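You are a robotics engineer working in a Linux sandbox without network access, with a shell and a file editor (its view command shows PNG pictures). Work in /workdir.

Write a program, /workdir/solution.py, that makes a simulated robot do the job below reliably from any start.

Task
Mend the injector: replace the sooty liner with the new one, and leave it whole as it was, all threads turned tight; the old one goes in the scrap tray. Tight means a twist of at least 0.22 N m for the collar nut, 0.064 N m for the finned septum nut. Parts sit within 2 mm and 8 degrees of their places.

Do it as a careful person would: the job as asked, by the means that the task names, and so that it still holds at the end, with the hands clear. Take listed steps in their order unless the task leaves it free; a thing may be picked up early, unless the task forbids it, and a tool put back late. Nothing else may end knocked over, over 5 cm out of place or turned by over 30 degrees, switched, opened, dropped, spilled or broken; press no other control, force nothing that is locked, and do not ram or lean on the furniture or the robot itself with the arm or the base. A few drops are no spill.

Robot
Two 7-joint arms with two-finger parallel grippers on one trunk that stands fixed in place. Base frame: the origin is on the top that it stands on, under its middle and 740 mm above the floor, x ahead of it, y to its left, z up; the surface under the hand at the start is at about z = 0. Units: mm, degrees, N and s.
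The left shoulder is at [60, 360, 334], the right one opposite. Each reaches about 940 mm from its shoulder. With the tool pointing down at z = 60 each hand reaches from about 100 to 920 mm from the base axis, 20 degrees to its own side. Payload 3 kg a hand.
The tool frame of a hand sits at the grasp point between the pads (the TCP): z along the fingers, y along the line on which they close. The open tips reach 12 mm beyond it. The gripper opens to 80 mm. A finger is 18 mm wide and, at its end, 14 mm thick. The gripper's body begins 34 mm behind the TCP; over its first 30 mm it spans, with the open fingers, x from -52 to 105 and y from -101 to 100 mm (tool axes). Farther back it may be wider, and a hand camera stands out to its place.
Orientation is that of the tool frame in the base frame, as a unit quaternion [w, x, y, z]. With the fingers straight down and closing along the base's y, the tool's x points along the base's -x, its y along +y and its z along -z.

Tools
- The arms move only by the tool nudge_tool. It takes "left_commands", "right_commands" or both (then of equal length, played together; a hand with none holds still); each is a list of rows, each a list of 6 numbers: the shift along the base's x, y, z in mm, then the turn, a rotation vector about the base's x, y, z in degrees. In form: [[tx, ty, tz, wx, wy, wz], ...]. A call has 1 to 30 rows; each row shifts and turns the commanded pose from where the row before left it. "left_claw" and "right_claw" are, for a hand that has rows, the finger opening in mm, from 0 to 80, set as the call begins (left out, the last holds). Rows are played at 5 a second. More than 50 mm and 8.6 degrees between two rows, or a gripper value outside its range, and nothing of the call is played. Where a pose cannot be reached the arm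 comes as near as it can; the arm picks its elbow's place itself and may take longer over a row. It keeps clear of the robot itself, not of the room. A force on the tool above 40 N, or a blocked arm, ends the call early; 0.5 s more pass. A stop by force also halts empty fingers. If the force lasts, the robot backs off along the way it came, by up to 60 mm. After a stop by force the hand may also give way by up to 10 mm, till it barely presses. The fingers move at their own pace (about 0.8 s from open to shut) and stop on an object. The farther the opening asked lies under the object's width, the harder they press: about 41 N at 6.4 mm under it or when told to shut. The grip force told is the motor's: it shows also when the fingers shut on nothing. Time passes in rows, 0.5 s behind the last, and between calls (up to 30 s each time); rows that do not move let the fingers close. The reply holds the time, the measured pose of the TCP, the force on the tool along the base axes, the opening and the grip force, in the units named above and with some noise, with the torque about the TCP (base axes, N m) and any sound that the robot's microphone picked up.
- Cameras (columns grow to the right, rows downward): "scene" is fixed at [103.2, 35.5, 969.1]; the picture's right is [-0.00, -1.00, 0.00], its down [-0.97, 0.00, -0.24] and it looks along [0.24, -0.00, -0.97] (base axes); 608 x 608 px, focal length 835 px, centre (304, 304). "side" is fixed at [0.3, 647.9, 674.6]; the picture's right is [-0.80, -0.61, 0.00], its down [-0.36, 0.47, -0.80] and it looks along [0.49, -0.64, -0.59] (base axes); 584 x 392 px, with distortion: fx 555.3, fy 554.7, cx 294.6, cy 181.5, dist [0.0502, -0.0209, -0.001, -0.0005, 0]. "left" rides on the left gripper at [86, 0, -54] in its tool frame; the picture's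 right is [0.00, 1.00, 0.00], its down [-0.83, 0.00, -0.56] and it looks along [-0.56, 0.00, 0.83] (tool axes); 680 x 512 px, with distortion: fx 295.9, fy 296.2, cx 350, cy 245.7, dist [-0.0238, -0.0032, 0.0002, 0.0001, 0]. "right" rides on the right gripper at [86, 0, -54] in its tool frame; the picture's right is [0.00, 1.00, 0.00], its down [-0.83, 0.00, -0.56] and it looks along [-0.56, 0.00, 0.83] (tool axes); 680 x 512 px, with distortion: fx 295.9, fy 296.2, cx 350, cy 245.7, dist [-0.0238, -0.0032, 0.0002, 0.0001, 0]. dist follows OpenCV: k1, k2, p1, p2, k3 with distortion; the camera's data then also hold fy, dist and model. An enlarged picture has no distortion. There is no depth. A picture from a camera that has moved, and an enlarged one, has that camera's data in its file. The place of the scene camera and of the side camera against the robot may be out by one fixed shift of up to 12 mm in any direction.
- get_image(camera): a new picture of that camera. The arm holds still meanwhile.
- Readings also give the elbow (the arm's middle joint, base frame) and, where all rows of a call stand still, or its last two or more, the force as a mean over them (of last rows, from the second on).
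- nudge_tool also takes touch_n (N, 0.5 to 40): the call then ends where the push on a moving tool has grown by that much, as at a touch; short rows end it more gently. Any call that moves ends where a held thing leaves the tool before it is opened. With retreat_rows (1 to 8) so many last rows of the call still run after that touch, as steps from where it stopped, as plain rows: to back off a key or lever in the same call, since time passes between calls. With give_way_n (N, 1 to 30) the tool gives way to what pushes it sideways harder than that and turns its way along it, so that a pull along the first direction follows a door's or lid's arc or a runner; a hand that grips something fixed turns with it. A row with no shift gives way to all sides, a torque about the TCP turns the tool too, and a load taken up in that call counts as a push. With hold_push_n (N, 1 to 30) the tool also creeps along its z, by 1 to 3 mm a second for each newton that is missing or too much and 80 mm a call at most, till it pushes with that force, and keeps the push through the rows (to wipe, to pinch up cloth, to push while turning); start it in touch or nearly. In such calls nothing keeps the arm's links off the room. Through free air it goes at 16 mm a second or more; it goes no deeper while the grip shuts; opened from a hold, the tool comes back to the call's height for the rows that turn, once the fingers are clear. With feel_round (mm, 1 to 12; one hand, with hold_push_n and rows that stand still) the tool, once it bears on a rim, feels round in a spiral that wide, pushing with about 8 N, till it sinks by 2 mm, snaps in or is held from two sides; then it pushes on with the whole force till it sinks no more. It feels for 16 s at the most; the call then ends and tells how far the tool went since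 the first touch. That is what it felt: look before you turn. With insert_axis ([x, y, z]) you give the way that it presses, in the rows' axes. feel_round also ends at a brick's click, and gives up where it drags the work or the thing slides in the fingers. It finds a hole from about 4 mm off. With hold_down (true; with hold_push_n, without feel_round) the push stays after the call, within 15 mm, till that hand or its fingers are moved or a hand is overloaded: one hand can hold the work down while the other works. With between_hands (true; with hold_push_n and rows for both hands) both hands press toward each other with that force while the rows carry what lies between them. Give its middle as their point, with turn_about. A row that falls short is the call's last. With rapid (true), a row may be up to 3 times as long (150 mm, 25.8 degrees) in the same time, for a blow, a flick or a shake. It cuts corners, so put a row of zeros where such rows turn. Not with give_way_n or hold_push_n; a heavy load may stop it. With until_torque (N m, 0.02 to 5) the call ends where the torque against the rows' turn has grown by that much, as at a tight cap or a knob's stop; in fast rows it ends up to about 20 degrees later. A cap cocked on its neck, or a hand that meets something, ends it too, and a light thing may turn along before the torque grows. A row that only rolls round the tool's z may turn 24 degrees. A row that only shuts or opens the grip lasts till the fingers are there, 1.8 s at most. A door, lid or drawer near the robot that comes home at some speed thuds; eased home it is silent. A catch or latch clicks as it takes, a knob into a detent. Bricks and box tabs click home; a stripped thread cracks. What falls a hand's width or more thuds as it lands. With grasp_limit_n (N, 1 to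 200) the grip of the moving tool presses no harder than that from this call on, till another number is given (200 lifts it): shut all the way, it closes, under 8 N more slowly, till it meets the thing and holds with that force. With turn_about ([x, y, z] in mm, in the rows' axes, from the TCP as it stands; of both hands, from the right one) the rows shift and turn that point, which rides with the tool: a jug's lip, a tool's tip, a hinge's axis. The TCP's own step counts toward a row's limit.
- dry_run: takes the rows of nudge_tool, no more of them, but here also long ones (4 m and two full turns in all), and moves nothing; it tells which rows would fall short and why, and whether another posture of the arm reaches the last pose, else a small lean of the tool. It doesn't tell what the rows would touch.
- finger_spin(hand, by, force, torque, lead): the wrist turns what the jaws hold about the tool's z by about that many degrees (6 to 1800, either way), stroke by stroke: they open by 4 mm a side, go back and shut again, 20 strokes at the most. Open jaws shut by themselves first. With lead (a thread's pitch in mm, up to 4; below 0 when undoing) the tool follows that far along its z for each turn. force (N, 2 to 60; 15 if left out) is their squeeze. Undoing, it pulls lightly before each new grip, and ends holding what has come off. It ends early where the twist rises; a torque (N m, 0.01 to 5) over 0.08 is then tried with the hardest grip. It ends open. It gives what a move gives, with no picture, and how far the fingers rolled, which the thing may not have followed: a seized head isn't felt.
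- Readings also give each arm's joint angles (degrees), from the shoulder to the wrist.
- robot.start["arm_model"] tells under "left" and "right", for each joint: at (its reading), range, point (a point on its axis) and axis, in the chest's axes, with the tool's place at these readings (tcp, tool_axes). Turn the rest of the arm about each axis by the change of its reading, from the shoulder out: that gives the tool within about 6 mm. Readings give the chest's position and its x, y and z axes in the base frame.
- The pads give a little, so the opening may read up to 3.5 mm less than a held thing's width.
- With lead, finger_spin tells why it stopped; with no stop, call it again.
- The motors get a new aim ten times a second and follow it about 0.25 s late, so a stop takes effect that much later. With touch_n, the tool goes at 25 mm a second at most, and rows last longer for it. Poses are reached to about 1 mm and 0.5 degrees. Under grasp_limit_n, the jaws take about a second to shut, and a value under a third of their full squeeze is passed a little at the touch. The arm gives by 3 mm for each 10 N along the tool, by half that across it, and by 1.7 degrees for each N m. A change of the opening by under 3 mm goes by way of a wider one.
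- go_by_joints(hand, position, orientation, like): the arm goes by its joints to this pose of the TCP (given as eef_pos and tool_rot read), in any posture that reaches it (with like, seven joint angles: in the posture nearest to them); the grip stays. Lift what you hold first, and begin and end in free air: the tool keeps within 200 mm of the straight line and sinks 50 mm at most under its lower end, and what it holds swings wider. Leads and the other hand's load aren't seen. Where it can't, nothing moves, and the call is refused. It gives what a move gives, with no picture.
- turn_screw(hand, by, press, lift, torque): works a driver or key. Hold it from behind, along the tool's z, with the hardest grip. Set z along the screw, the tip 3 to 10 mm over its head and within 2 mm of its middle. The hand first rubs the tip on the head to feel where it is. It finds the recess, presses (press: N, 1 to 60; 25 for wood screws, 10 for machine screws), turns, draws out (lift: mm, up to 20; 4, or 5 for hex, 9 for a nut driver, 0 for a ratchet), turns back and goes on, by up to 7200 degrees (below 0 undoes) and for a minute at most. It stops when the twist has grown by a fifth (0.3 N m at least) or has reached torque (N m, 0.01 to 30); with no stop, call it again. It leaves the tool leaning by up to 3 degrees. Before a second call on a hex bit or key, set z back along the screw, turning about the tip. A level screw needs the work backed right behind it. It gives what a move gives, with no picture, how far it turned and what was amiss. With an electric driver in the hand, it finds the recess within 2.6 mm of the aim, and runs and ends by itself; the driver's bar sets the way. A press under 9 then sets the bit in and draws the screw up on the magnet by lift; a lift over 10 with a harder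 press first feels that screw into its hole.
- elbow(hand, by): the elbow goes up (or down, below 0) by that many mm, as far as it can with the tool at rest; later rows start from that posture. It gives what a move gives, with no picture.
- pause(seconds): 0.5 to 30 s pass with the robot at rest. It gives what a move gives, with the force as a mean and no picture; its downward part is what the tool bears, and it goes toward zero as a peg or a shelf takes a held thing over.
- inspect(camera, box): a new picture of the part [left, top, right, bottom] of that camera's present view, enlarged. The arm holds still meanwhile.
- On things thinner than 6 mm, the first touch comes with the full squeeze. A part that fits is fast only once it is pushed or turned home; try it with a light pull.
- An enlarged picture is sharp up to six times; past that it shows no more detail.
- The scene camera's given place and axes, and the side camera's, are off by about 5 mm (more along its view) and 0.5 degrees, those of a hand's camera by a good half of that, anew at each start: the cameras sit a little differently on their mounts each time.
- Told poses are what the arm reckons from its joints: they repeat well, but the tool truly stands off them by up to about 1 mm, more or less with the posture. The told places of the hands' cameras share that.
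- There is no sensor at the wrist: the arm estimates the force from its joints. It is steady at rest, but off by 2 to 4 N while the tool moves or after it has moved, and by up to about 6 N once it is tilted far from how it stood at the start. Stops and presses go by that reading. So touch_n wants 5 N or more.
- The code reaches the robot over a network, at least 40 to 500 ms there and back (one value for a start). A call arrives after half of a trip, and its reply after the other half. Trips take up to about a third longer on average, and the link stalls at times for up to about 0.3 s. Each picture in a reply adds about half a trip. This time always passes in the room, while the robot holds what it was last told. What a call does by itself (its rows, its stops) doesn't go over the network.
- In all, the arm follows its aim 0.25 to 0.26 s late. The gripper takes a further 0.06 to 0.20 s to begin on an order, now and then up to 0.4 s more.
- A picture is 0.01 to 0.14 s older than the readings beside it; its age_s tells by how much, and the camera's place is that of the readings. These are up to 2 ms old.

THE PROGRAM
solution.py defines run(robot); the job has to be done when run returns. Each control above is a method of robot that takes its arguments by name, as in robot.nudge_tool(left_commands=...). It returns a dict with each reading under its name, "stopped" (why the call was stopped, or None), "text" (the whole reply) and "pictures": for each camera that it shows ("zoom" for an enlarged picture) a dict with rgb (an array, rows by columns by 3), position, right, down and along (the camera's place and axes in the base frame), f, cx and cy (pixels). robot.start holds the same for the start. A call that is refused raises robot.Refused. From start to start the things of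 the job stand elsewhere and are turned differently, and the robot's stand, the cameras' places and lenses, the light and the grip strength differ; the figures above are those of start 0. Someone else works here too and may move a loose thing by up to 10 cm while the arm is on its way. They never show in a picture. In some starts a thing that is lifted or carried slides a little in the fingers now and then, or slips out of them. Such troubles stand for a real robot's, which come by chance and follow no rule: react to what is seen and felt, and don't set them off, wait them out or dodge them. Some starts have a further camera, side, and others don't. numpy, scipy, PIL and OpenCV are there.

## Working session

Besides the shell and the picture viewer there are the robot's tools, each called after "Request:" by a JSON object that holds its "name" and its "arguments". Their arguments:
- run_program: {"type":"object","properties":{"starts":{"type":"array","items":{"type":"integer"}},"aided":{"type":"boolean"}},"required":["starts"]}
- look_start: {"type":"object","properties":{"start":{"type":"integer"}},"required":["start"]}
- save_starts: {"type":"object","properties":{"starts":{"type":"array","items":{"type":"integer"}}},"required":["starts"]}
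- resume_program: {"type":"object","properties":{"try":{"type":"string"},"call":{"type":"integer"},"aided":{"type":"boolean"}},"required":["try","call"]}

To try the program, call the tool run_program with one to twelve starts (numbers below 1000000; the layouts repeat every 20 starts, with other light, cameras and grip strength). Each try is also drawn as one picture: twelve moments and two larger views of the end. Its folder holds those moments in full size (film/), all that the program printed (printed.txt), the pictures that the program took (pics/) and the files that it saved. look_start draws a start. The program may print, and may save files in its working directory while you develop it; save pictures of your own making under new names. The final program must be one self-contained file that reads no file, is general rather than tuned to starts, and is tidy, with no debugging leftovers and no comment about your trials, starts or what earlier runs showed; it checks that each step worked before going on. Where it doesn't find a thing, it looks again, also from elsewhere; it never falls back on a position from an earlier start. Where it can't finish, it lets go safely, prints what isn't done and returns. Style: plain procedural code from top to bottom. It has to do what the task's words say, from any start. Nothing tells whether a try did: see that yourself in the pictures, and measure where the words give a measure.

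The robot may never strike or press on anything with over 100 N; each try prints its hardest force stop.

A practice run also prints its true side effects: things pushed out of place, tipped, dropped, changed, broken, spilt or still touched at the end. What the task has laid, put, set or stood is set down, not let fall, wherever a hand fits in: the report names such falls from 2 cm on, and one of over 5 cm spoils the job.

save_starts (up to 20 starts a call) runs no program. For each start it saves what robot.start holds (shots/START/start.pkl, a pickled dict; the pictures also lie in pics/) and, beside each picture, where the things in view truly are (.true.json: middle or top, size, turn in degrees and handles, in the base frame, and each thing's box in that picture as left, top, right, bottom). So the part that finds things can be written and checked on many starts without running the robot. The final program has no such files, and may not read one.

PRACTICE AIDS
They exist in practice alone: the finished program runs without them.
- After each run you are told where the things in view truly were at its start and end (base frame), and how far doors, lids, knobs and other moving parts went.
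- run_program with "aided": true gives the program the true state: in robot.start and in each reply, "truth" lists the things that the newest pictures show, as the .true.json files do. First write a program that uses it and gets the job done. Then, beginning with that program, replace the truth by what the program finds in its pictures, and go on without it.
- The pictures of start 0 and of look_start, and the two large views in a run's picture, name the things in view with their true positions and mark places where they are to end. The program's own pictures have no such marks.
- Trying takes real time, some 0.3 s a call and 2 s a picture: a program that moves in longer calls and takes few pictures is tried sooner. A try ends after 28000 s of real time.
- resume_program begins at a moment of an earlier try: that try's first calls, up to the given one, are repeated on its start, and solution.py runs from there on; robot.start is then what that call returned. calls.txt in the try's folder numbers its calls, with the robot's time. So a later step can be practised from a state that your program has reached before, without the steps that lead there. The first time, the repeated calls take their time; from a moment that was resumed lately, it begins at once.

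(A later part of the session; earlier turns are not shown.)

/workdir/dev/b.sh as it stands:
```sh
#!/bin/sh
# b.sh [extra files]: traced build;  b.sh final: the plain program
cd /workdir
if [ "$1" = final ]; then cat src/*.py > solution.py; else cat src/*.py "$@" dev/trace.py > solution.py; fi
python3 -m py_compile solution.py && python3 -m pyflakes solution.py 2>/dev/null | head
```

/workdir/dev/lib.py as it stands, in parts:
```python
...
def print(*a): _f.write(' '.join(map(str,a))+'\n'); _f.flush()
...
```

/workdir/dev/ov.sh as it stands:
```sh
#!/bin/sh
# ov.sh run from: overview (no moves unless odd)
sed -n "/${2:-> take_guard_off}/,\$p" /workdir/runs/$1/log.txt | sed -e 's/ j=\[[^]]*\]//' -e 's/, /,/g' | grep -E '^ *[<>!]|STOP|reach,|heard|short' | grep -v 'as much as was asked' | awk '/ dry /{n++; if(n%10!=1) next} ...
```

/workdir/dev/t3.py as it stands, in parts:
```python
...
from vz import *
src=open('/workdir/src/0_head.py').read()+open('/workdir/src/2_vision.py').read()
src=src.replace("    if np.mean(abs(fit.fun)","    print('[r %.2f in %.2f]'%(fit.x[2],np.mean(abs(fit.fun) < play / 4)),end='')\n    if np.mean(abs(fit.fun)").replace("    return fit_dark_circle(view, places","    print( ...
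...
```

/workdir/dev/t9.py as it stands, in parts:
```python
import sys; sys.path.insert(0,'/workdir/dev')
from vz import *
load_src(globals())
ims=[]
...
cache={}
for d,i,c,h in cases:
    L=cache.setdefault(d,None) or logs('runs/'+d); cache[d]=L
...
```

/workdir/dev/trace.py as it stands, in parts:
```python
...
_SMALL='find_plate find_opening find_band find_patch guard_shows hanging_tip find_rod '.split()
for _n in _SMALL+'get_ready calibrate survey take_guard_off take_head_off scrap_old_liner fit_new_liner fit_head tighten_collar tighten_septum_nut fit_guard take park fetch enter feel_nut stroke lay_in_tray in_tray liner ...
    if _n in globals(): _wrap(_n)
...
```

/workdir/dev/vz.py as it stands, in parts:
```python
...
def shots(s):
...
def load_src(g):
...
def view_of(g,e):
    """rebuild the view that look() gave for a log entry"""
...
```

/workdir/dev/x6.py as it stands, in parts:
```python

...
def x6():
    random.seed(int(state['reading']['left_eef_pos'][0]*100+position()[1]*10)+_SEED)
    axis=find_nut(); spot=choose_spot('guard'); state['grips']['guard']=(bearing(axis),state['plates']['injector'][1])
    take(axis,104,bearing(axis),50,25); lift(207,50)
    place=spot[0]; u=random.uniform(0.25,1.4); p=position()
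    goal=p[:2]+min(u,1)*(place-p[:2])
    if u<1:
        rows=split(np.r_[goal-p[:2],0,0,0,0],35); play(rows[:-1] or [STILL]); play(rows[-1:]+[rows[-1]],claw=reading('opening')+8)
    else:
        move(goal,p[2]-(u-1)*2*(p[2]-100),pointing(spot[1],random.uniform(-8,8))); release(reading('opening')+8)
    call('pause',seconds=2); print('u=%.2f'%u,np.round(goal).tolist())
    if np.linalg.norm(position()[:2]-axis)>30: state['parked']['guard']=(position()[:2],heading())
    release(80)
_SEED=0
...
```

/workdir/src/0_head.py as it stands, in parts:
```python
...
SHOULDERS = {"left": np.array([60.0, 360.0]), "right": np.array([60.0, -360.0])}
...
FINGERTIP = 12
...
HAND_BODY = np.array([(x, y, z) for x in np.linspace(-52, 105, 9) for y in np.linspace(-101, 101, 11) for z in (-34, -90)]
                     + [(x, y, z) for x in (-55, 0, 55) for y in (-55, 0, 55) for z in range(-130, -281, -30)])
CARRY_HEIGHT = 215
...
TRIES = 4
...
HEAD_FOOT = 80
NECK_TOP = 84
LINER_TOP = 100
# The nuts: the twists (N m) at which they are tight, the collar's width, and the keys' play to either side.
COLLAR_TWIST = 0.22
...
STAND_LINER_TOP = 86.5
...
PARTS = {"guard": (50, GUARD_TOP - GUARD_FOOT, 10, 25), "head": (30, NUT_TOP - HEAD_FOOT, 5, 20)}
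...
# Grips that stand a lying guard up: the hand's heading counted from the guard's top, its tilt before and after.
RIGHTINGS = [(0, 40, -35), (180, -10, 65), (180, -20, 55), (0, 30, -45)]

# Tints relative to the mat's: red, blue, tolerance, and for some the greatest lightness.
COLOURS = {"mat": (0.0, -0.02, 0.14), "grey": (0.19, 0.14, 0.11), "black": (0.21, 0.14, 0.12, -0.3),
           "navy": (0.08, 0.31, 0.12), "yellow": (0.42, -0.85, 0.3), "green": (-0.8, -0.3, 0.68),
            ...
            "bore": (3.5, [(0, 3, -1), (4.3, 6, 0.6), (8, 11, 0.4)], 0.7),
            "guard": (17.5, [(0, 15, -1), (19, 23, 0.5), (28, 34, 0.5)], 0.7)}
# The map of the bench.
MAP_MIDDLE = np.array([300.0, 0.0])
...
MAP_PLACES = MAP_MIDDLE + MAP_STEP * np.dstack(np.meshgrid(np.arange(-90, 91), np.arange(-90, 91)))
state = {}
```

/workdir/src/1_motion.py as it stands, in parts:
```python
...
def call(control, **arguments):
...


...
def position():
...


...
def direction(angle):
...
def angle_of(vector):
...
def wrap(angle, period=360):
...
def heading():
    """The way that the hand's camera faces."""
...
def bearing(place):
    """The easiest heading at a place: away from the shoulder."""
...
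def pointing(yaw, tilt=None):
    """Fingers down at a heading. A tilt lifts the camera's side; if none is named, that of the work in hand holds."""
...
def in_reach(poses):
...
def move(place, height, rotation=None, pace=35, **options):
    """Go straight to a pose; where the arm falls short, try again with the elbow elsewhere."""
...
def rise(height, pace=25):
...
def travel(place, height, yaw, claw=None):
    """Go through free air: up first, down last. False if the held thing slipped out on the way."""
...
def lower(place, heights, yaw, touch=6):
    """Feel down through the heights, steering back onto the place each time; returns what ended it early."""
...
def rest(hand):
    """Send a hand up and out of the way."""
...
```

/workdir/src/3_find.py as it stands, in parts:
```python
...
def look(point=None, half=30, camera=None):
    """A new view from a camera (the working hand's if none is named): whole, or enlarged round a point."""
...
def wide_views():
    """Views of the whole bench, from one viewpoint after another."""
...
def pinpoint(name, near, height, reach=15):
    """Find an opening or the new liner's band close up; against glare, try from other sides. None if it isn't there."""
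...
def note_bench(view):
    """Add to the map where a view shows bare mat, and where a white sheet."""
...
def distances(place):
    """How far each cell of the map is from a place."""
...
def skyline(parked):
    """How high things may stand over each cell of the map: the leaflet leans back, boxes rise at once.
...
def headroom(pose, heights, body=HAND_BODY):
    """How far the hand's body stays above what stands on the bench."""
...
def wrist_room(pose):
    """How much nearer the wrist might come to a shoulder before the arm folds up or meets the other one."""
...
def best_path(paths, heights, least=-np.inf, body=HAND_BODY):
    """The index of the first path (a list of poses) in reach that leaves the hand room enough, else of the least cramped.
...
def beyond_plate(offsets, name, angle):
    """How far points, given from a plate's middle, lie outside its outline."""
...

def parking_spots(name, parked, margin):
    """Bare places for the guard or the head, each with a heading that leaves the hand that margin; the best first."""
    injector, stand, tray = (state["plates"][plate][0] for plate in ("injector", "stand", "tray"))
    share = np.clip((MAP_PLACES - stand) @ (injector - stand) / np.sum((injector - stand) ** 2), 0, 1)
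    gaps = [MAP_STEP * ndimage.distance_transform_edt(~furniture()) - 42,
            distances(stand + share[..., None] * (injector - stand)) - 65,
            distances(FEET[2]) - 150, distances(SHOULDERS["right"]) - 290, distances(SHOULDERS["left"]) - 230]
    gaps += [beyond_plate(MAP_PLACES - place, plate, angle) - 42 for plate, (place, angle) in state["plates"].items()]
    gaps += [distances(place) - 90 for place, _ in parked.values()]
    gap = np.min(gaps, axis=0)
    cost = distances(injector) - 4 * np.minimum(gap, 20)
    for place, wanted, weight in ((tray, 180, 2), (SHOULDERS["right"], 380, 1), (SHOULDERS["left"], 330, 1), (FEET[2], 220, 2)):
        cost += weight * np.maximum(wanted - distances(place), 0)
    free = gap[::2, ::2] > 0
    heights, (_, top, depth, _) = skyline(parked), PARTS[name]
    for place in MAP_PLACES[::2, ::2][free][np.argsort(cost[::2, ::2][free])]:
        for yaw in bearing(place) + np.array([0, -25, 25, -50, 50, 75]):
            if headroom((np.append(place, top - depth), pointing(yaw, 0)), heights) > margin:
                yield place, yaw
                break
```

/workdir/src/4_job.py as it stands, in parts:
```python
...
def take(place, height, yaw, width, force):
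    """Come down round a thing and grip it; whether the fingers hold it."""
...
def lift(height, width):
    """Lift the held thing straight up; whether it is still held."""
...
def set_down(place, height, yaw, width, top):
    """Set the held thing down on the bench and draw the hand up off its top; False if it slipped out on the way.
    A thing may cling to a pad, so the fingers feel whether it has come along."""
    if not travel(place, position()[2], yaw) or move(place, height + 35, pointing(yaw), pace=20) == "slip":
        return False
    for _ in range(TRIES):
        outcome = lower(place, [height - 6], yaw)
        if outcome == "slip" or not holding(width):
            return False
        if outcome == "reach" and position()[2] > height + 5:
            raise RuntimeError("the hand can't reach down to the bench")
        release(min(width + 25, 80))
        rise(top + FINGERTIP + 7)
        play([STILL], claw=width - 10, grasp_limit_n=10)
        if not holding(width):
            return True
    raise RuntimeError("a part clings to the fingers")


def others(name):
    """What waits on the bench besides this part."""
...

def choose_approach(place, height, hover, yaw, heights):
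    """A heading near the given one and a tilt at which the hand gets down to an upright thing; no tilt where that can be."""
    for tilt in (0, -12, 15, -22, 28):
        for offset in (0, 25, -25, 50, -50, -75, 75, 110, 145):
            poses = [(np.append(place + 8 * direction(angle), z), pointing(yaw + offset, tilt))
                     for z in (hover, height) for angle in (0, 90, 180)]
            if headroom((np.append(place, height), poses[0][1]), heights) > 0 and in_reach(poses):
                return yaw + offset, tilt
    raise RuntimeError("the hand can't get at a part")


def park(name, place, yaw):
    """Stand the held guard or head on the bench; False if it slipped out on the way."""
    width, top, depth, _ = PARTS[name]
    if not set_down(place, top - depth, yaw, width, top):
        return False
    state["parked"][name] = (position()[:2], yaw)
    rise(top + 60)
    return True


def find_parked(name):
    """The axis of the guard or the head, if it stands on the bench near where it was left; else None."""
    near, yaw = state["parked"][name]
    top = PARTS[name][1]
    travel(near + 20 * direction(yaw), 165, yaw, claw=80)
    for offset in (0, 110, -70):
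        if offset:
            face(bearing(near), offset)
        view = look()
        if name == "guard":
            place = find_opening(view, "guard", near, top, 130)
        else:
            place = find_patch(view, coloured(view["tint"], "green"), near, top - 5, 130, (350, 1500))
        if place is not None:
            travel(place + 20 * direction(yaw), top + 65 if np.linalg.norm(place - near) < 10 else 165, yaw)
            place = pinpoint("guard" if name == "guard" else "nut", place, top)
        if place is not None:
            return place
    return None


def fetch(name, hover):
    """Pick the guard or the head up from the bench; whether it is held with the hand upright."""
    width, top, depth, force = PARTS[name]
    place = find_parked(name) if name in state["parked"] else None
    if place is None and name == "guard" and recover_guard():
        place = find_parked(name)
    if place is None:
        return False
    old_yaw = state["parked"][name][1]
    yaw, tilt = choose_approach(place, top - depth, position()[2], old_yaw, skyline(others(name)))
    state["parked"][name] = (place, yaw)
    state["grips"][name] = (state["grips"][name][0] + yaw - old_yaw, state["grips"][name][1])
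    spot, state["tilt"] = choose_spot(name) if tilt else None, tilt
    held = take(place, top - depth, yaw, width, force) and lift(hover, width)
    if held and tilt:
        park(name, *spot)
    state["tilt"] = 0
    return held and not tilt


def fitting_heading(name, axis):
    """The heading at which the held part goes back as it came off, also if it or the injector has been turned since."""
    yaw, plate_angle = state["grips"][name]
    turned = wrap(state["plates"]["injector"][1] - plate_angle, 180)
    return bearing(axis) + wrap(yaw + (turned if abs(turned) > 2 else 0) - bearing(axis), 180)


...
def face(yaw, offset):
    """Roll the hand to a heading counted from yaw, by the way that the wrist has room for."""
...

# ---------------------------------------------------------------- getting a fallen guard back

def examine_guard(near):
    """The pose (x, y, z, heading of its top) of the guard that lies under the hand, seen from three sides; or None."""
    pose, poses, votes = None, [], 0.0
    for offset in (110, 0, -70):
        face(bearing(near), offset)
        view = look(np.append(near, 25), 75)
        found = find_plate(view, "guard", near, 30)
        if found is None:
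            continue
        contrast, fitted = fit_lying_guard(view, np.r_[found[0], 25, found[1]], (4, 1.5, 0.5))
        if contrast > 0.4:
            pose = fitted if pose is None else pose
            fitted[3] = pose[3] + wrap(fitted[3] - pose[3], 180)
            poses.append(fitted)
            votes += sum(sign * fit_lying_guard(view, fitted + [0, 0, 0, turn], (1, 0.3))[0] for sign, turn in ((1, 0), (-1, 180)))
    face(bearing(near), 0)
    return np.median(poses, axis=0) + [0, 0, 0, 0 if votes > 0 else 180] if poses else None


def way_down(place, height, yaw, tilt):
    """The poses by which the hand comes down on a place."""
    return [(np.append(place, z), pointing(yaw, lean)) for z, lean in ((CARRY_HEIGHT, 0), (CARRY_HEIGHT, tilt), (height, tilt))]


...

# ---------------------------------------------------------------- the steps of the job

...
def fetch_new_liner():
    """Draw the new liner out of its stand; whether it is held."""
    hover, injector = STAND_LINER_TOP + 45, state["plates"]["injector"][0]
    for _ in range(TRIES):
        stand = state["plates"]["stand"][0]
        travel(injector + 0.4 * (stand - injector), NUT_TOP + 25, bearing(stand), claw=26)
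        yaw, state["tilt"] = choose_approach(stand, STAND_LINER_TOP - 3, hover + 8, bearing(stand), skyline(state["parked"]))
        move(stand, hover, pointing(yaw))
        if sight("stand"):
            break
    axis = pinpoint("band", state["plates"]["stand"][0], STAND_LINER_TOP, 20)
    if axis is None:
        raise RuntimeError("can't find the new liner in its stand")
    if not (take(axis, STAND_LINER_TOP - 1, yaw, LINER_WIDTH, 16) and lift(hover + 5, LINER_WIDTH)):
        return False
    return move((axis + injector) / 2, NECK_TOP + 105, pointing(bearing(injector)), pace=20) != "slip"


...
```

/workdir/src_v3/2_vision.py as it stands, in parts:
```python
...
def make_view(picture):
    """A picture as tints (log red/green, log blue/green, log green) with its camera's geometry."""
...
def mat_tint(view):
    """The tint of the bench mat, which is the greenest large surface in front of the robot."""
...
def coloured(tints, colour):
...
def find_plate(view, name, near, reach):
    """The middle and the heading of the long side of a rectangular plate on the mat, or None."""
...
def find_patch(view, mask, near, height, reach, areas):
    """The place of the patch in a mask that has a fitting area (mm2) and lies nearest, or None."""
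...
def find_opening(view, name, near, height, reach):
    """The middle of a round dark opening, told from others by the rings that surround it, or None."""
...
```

View /workdir/pics/a.png

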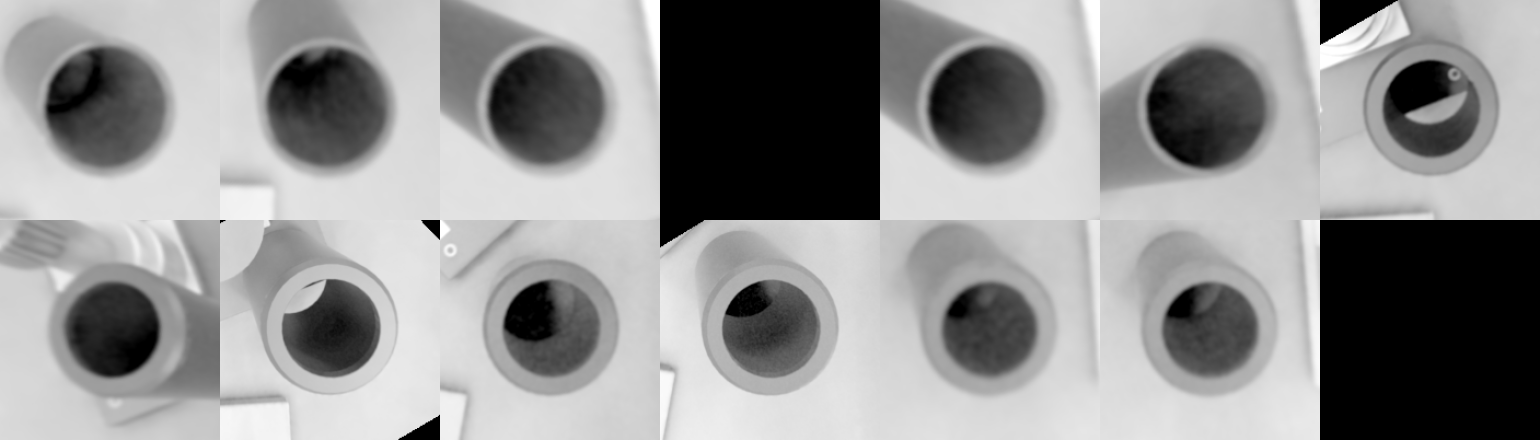

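```bash
cd /workdir; python3 - <<'EOF'
def sub(path, old, new):
    s=open(path).read(); assert s.count(old)==1,(path,old,s.count(old)); open(path,'w').write(s.replace(old,new))
H,M,V,F,J=['src/'+n for n in('0_head.py','1_motion.py','2_vision.py','3_find.py','4_job.py')]
sub(H,'''            "guard": (17.5, [(0, 15, -1), (19, 23, 0.5), (28, 34, 0.5)], 0.7)}''','''            "guard": (17.5, [(0, 15, -1), (19, 23, 0.5), (28, 34, 0.5)], 0.7),
            "upturned guard": (21.7, [(14, 20, -1), (23, 25, 0.5), (28, 34, 0.5)], 0.8)}''')
sub(H,'''NECK_TOP = 84
''','''NECK_TOP = 84
PLATE_TOP = 14
''')
sub(F,'''def parking_spots(''','''def floor_at(place):
    """The height on which a thing stands at a place: the mat's, or that of the injector's plate."""
    middle, angle = state["plates"]["injector"]
    return PLATE_TOP if beyond_plate(place - middle, "injector", angle) < 0 else 0


def parking_spots(''')
sub(J,'''        outcome = lower(place, [height - 6], yaw)
''','''        outcome = lower(place, [height - 14], yaw)
''')
s=open(J).read()
a=s.index('def choose_approach('); b=s.index('def park(')
s=s[:a]+'''def choose_approach(place, height, hover, yaw, heights, tilts):
    """A heading near the given one and the first of the tilts at which the hand gets down to an upright thing; or None."""
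    for tilt in tilts:
        for offset in (0, 25, -25, 50, -50, -75, 75, 110, 145, -110, 180, -145):
            poses = [(np.append(place + 8 * direction(angle), z), pointing(yaw + offset, tilt))
                     for z in (hover, height) for angle in (0, 90, 180)]
            if headroom((np.append(place, height), poses[0][1]), heights) > 0 and in_reach(poses):
                return yaw + offset, tilt
    return None


'''+s[b:]
a=s.index('def find_parked('); b=s.index('def fitting_heading(')
s=s[:a]+'''def find_parked(name):
    """The axis of the guard or the head, if it stands on the bench near where it was left; else None."""
    near, yaw = state["parked"][name]
    top = PARTS[name][1]
    travel(near + 20 * direction(yaw), 165, yaw, claw=80)
    for offset in (0, 110, -70):
        if offset:
            face(bearing(near), offset)
        view = look()
        if name == "guard":
            place = find_opening(view, "guard", near, top + floor_at(near), 130)
        else:
            place = find_patch(view, coloured(view["tint"], "green"), near, top - 5, 130, (350, 1500))
        if place is not None:
            clear = np.linalg.norm(place - near) < 10 and np.linalg.norm(place - state["plates"]["injector"][0]) > 110
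            travel(place + 20 * direction(yaw), top + 65 if clear else 165, yaw)
            place = pinpoint("guard" if name == "guard" else "nut", place, top + floor_at(place), 25)
        if place is not None:
            return place
    return None


def fetch(name, hover):
    """Pick the guard or the head up from the bench, with the hand upright; whether it is held."""
    width, top, depth, force = PARTS[name]
    for _ in range(TRIES):
        place = find_parked(name) if name in state["parked"] else None
        if place is None:
            if name == "guard" and recover_guard():
                continue
            return False
        old_yaw = state["parked"][name][1]
        approach = choose_approach(place, top - depth, position()[2], old_yaw, skyline(others(name)), (0,))
        if approach is None or floor_at(place):
            move_into_the_open(name, place)
            continue
        yaw = approach[0]
        state["parked"][name] = (place, yaw)
        state["grips"][name] = (state["grips"][name][0] + yaw - old_yaw, state["grips"][name][1])
        return take(place, top - depth, yaw, width, force) and lift(hover, width)
    return False


'''+s[b:]
a=s.index('# ---------------------------------------------------------------- getting a fallen'); b=s.index('def examine_guard(')
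s=s[:a]+'# ---------------------------------------------------------------- getting a fallen or displaced part back\n\n'+s[b:]
a=s.index('def way_down('); b=s.index('# ---------------------------------------------------------------- the steps of the job')
s=s[:a]+'''def best_grip(grips, heights, least, width=None):
    """The best of some grips (place, height, heading, tilt) for the hand to come down to, or None.
    With a width, the fingers too need room to open round it."""
    body = HAND_BODY
    if width is not None:
        reach = min(width + 20, 80) / 2 + 7
        body = np.vstack([body, [(x, y, FINGERTIP) for x in (-9, 9) for y in (-reach, reach)]])
    paths = [[(np.append(place, z), pointing(yaw, lean)) for z, lean in ((CARRY_HEIGHT, 0), (CARRY_HEIGHT, tilt), (height, tilt))]
             for place, height, yaw, tilt in grips]
    best = best_path(paths, heights, least, body)
    return None if best is None else grips[best]


def lying_grip(pose, turn, tilt, shift=23):
    """A grip on a lying guard: across it, shifted toward its top, or by its ends."""
    if turn % 180:
        return pose[:2], pose[2] + 22, pose[3] + turn, tilt
    return pose[:2] + shift * direction(pose[3]), pose[2] + 4, pose[3] + turn, tilt


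def open_spots(name):
    """Free places for a part that lie well apart, the best first, each with headings all round."""
    places = []
    for place, _ in parking_spots(name, others(name), 2):
        if len(places) < 12 and all(np.linalg.norm(place - other) > 40 for other in places):
            places.append(place)
    return [(place, way) for place in places for way in range(0, 360, 30)]


def standing_ends(spots, turn, tilt):
    return [(place + 12 * direction(way), PARTS["guard"][1] - 9, way + turn, tilt) for place, way in spots]


def ways_to_stand(pose, spots):
    """Ways to stand a lying guard up. A way is: the grips to begin with, the width gripped, the grips to end with,
    and how high the part then stands."""
    width, length, _, _ = PARTS["guard"]
    return [([lying_grip(pose, turn, tilt)], width, standing_ends(spots, turn, end_tilt), length)
            for turn, tilt, end_tilt in RIGHTINGS]


def ways_to_lay(pose, spots, heights, least):
    """Ways to lay a lying guard down elsewhere, where there is room to stand it up from."""
    width, length, _, _ = PARTS["guard"]
    goals = []
    for turn, tilt, end_tilt in RIGHTINGS:
        if best_grip(standing_ends(spots, turn, end_tilt), heights, least) is not None:
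            left = [np.r_[place, width / 2, way] for place, way in spots]
            for _ in range(3):
                found = best_grip([lying_grip(goal, turn, tilt) for goal in left], heights, least + 5, width)
                if found is not None:
                    goals.append(min(left, key=lambda goal: np.linalg.norm(lying_grip(goal, turn, tilt)[0] - found[0])))
                    left = [goal for goal in left if abs(wrap(goal[3] - goals[-1][3])) > 45]
    grips = [(turn, tilt, shift) for tilt in (0, 25, -15, 45)
             for turn, shift in ((0, 0), (180, 0), (0, 25), (180, 25), (0, -25), (180, -25), (90, 0), (-90, 0))]
    return [([lying_grip(pose, *each)], length if each[0] % 180 else width, [lying_grip(goal, *each) for goal in goals], width)
            for each in grips if goals]


def ways_to_tip(place, spots):
    """Ways to lay down a guard that stands on its top."""
    width, length, depth, _ = PARTS["guard"]
    return [([(place, floor_at(place) + length - depth, yaw, first_tilt) for yaw in range(0, 360, 20)], width,
             [lying_grip(np.r_[spot, width / 2 + 4, way], turn, tilt) for spot, way in spots], width)
            for turn, tilt, first_tilt in RIGHTINGS]


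def ways_to_shift(name, place, spots):
    """Ways to stand an upright part elsewhere."""
    width, top, depth, _ = PARTS[name]
    return [([(place, floor_at(place) + top - depth, yaw, tilt) for yaw in range(0, 360, 20)], width,
             [(spot, top - depth, yaw, tilt) for spot, yaw in spots], top) for tilt in (0, 20, -20, 40, 55)]


def transfer(name, ways, heights, least):
    """Move a part by the first of the ways that leaves the hand that least room, and end empty-handed above it.
    Returns by how much the part was turned, or None if no way would do."""
    for firsts, width, lasts, top in ways:
        first = best_grip(firsts, heights, least, width)
        last = None if first is None else best_grip(lasts, heights, least)
        if last is not None:
            break
    else:
        return None
    travel(first[0], CARRY_HEIGHT, first[2])
    state["tilt"] = first[3]
    held = take(*first[:3], width, PARTS[name][3]) and lift(CARRY_HEIGHT, width)
    state["tilt"] = 0
    if held and travel(last[0], CARRY_HEIGHT, last[2]):
        state["tilt"] = last[3]
        set_down(*last[:3], width, top)
        state["tilt"] = 0
    rise(CARRY_HEIGHT)
    move(position()[:2], CARRY_HEIGHT, pointing(heading()), claw=80)
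    return heading() - first[2]


def move_into_the_open(name, place):
    """Stand a part that the upright hand can't get at where it can."""
    ways, heights = ways_to_shift(name, place, open_spots(name)), skyline(others(name))
    for least in LEAST_ROOMS:
        turned = transfer(name, ways, heights, least)
        if turned is not None:
            state["parked"][name] = (position()[:2], heading())
            state["grips"][name] = (state["grips"][name][0] + heading() - turned - state["parked"][name][1], state["grips"][name][1])
            return
    raise RuntimeError("the hand can't get at the " + name)


def right_guard(pose, upturned):
    """Take the guard one step toward standing the right way up; whether the hand could get at it."""
    state["bare"] |= distances(pose[:2]) < 45
    spots, heights = open_spots("guard"), skyline({})
    for least in LEAST_ROOMS:
        ways = ways_to_tip(pose[:2], spots) if upturned else ways_to_stand(pose, spots)
        if transfer("guard", ways, heights, least) is not None:
            return True
        if not upturned and least < 0 and transfer("guard", ways_to_lay(pose, spots, heights, least), heights, least) is not None:
            return True
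    return False


def stand_guard_up(near):
    """Deal with what may be the guard near a place: "stands" if it now does, "absent", or "out of reach"."""
    top = PARTS["guard"][1]
    for _ in range(2 * TRIES):
        if not in_reach([(np.append(near, CARRY_HEIGHT), pointing(bearing(near)))]):
            return "out of reach"
        travel(near, CARRY_HEIGHT, bearing(near), claw=80)
        view = look()
        note_bench(view)
        pose = find_opening(view, "upturned guard", near, top, 90)
        upturned = pose is not None
        if not upturned:
            place = find_opening(view, "guard", near, top, 90)
            if place is not None:
                state["parked"]["guard"] = (place, angle_of(place - SHOULDERS["right"]))
                return "stands"
            found = find_plate(view, "guard", near, 100)
            pose = None if found is None else examine_guard(found[0])
        if pose is None:
            return "absent"
        if not right_guard(pose, upturned):
            return "out of reach"
        near = position()[:2]
    raise RuntimeError("the guard won't stand up")


def recover_guard():
    """Search the bench for the guard and stand it up, with the left hand if the right can't; whether it stands."""
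    rise(max(position()[2], CARRY_HEIGHT))
    for near in guard_sightings():
        outcome = stand_guard_up(near)
        if outcome == "out of reach":
            rest("right")
            state["hand"] = "left"
            outcome = stand_guard_up(near)
            rest("left")
            state["hand"] = "right"
        if outcome == "stands":
            return True
    return False


def guard_sightings():
    """Places where the guard may be: where it was last known, then what looks like it from one viewpoint after another."""
    if "guard" in state["parked"]:
        yield state["parked"]["guard"][0]
    for view in wide_views():
        found = find_plate(view, "guard", MAP_MIDDLE, 600)
        if found is not None:
            yield found[0]


'''+s[b:]
open(J,'w').write(s)
sub(J,'''        turned = transfer(name, ways, heights, least)
        if turned is not None:
            state["parked"][name] = (position()[:2], heading())
            state["grips"][name] = (state["grips"][name][0] + heading() - turned - state["parked"][name][1], state["grips"][name][1])
            return
''','''        first_yaw = transfer(name, ways, heights, least)
        if first_yaw is not None:
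            note_grip(name, first_yaw)
            state["parked"][name] = (position()[:2], heading())
            return
''')
sub(J,'''    Returns by how much the part was turned, or None if no way would do."""''','''    Returns the heading at which it was gripped, or None if no way would do."""''')
sub(J,'    return heading() - first[2]\n','    return first[2]\n')
sub(J,'''        old_yaw = state["parked"][name][1]
        approach = choose_approach(place, top - depth, position()[2], old_yaw, skyline(others(name)), (0,))
''','''        approach = choose_approach(place, top - depth, position()[2], state["parked"][name][1], skyline(others(name)), (0,))
''')
sub(J,'''        yaw = approach[0]
        state["parked"][name] = (place, yaw)
        state["grips"][name] = (state["grips"][name][0] + yaw - old_yaw, state["grips"][name][1])
        return take(place, top - depth, yaw, width, force) and lift(hover, width)
''','''        yaw = approach[0]
        note_grip(name, yaw)
        state["parked"][name] = (place, yaw)
        return take(place, top - depth, yaw, width, force) and lift(hover, width)
''')
sub(J,'''def fitting_heading(''','''def note_grip(name, yaw):
    """Keep track of how a waiting part sits in the hand when it is gripped at another heading than it was set down at."""
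    fitting_yaw, plate_angle = state["grips"][name]
    state["grips"][name] = (fitting_yaw + yaw - state["parked"][name][1], plate_angle)


def fitting_heading(''')
sub(J,'''        yaw, state["tilt"] = choose_approach(stand, STAND_LINER_TOP - 3, hover + 8, bearing(stand), skyline(state["parked"]))
''','''        approach = choose_approach(stand, STAND_LINER_TOP - 3, hover + 8, bearing(stand), skyline(state["parked"]),
                                   (0, -12, 15, -22, 28))
        if approach is None:
            raise RuntimeError("the hand can't get at the new liner")
        yaw, state["tilt"] = approach
''')
sub(H,'''RIGHTINGS = [(0, 40, -35), (180, -10, 65), (180, -20, 55), (0, 30, -45)]
''','''RIGHTINGS = [(0, 40, -35), (180, -10, 65), (180, -20, 55), (0, 30, -45)]
# The room asked for the hand at a stray part; the skyline errs on the high side, so less is tried where need be.
LEAST_ROOMS = (3, -10, -30)
''')
EOF
sed -i 's/ plan_standing plan_laying/ transfer move_into_the_open/; s/^_SMALL=.find_plate/_SMALL='"'"'best_grip find_plate/' dev/trace.py
cat >> dev/t9.py <<'EOF'
for d,i,c,h in cases:
    v=view_of(globals(),cache[d][i]); c=np.array(c,float)+[20,-30]
    print(d,i,[None if (r:=find_opening(v,n,c,74,90)) is None else np.round(r,1).tolist() for n in ('guard','upturned guard')])
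EOF
python3 dev/t9.py 2>/dev/null | tail -13; dev/b.sh dev/x6.py
```

```text
029_start501 23 [None, [381.4, 91.0]]
029_start501 25 [None, [382.0, 90.8]]
029_start501 28 [[379.4, 93.2], [381.6, 90.6]]
029_start501 29 [None, None]
029_start501 30 [None, [381.6, 90.7]]
029_start501 31 [None, [381.6, 91.5]]
029_start509 14 [None, [366.9, 141.3]]
029_start509 15 [[354.0, 136.0], None]
029_start509 16 [None, [371.3, 144.4]]
029_start517 14 [[382.6, 175.5], None]
029_start517 15 [[382.5, 175.6], None]
027_start407 13 [[403.6, 258.7], None]
027_start407 14 [[403.8, 258.8], None]
```

```bash
cd /workdir; python3 - <<'EOF'
def sub(path, old, new):
    s=open(path).read(); assert s.count(old)==1,(path,old,s.count(old)); open(path,'w').write(s.replace(old,new))
H,M,V,F,J=['src/'+n for n in('0_head.py','1_motion.py','2_vision.py','3_find.py','4_job.py')]
sub(F,'''"injector", angle) < 0 else 0

''','''"injector", angle) < 12 else 0


def find_standing(view, name, near, reach):
    """The axis of the guard, upright or upturned as named, where it stands on the mat or the injector's plate; or None."""
    for floor in (0, PLATE_TOP):
        place = find_opening(view, name, near, floor + PARTS["guard"][1], reach)
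        if place is not None and floor_at(place) == floor:
            return place
    return None

''')
sub(J,'find_opening(view, "guard", near, top + floor_at(near), 130)','find_standing(view, "guard", near, 130)')
sub(J,'find_opening(view, "upturned guard", near, top, 90)','find_standing(view, "upturned guard", near, 90)')
sub(J,'find_opening(view, "guard", near, top, 90)','find_standing(view, "guard", near, 90)')
sub(J,'''    top = PARTS["guard"][1]
    for _ in range(2 * TRIES):''','''    for _ in range(2 * TRIES):''')
s=open('dev/x6.py').read()
s=s.replace("    call('pause',seconds=2)","    call('pause',seconds=2)")
open('dev/x6.py','w').write(s)
EOF
dev/b.sh dev/x6.py; cat > dev/t10.py <<'EOF'
import sys,time; sys.path.insert(0,'/workdir/dev')
from vz import *
load_src(globals())
def in_reach(p): return True
for s in range(20):
    st,T=shots(s); state['bare']=np.zeros((181,181),bool); v=make_view(st['pictures']['scene']); v['tint']-=mat_tint(v)
    state.update({'hand':'right','parked':{},'plates':{n:find_plate(v,n,MAP_MIDDLE,450) for n in ('injector','stand','tray')},'stand top':86.5,'tilt':0,"white": np.zeros(MAP_PLACES.shape[:2], bool)})
    note_bench(v); state['first seen']=[p for p,_ in state['plates'].values()]
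    sp=open_spots('guard'); h=skyline({}); out=[]
    t0=time.time()
    for turn,tilt,et in RIGHTINGS:
        rs=[]
        for grips,w in ((standing_ends(sp,turn,et),None),([lying_grip(np.r_[p,25,y],turn,tilt) for p,y in sp],50)):
            r=[]
            for g in grips:
                if -115<wrap(g[2]-bearing(g[0])-45)+45<175:
                    ps=[(np.append(g[0],z),pointing(g[2],l)) for z,l in((215,0),(215,g[3]),(g[1],g[3]))]
                    r.append(min(min(headroom(p,h),wrist_room(p)) for p in ps))
            rs.append('%d/%d'%(max(r),sum(np.array(r)>3)))
        out.append(' '.join(rs))
    print(s,len(sp)//12,out,round(time.time()-t0,1))
EOF
python3 dev/t10.py
```

```text
0 12 ['32/38 21/18', '32/18 44/41', '41/19 25/36', '14/25 32/21'] 0.2
1 12 ['32/14 21/5', '15/3 38/5', '34/11 19/4', '14/12 27/12'] 0.2
2 12 ['18/9 21/2', '30/2 26/4', '39/4 7/4', '14/3 32/5'] 0.2
3 12 ['32/10 21/4', '32/5 44/18', '33/5 25/16', '14/4 32/6'] 0.2
4 12 ['32/10 21/4', '32/4 44/20', '37/6 25/11', '14/7 32/6'] 0.3
5 12 ['32/18 21/11', '32/8 44/20', '41/14 25/17', '14/16 32/14'] 0.2
6 12 ['14/2 3/2', '32/3 31/8', '23/3 25/3', '14/1 10/1'] 0.3
7 12 ['32/20 21/10', '32/6 44/28', '35/9 25/26', '14/11 32/14'] 0.2
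8 12 ['32/11 21/6', '32/4 44/18', '41/9 25/11', '14/7 32/8'] 0.2
9 12 ['32/14 21/9', '32/10 44/27', '41/10 25/20', '14/9 32/11'] 0.2
10 12 ['32/13 21/7', '32/6 44/24', '41/7 25/21', '14/8 32/7'] 0.2
11 12 ['32/6 18/4', '14/2 26/3', '21/6 13/2', '14/2 28/5'] 0.2
12 12 ['32/16 21/13', '32/11 44/21', '41/11 25/15', '14/10 32/13'] 0.2
13 12 ['32/4 -10/0', '-11/0 11/2', '8/1 18/1', '8/2 0/0'] 0.2
14 12 ['32/22 21/9', '32/4 26/23', '32/9 20/17', '14/7 28/11'] 0.1
15 12 ['32/15 21/9', '32/7 44/19', '41/11 25/13', '14/12 32/12'] 0.1
16 5 ['-11/0 -21/0', '9/1 11/1', '9/1 -2/0', '-18/0 -13/0'] 0.1
17 12 ['32/11 21/6', '32/4 44/16', '41/5 25/17', '14/6 32/8'] 0.2
18 12 ['32/54 21/30', '32/15 44/44', '41/35 25/41', '14/44 32/41'] 0.1
19 12 ['32/29 21/11', '32/11 44/41', '41/13 25/32', '14/20 32/25'] 0.1
```

```bash
cd /workdir; cat >> dev/x6.py <<'EOF'
_eg=examine_guard; _flip=[1]
def examine_guard(near):
    p=_eg(near)
    if p is not None and _flip and random.random()<0.5:
        _flip.pop(); print('flipped'); p=p+[0,0,0,180]
    return p
_SEED=1
EOF
sed -i 's/u=random.uniform(0.25,1.4)/u=random.choice([random.uniform(0.4,0.7),random.uniform(0.4,1.4)])/' dev/x6.py; dev/b.sh dev/x6.py
```

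```text
(no output)
```

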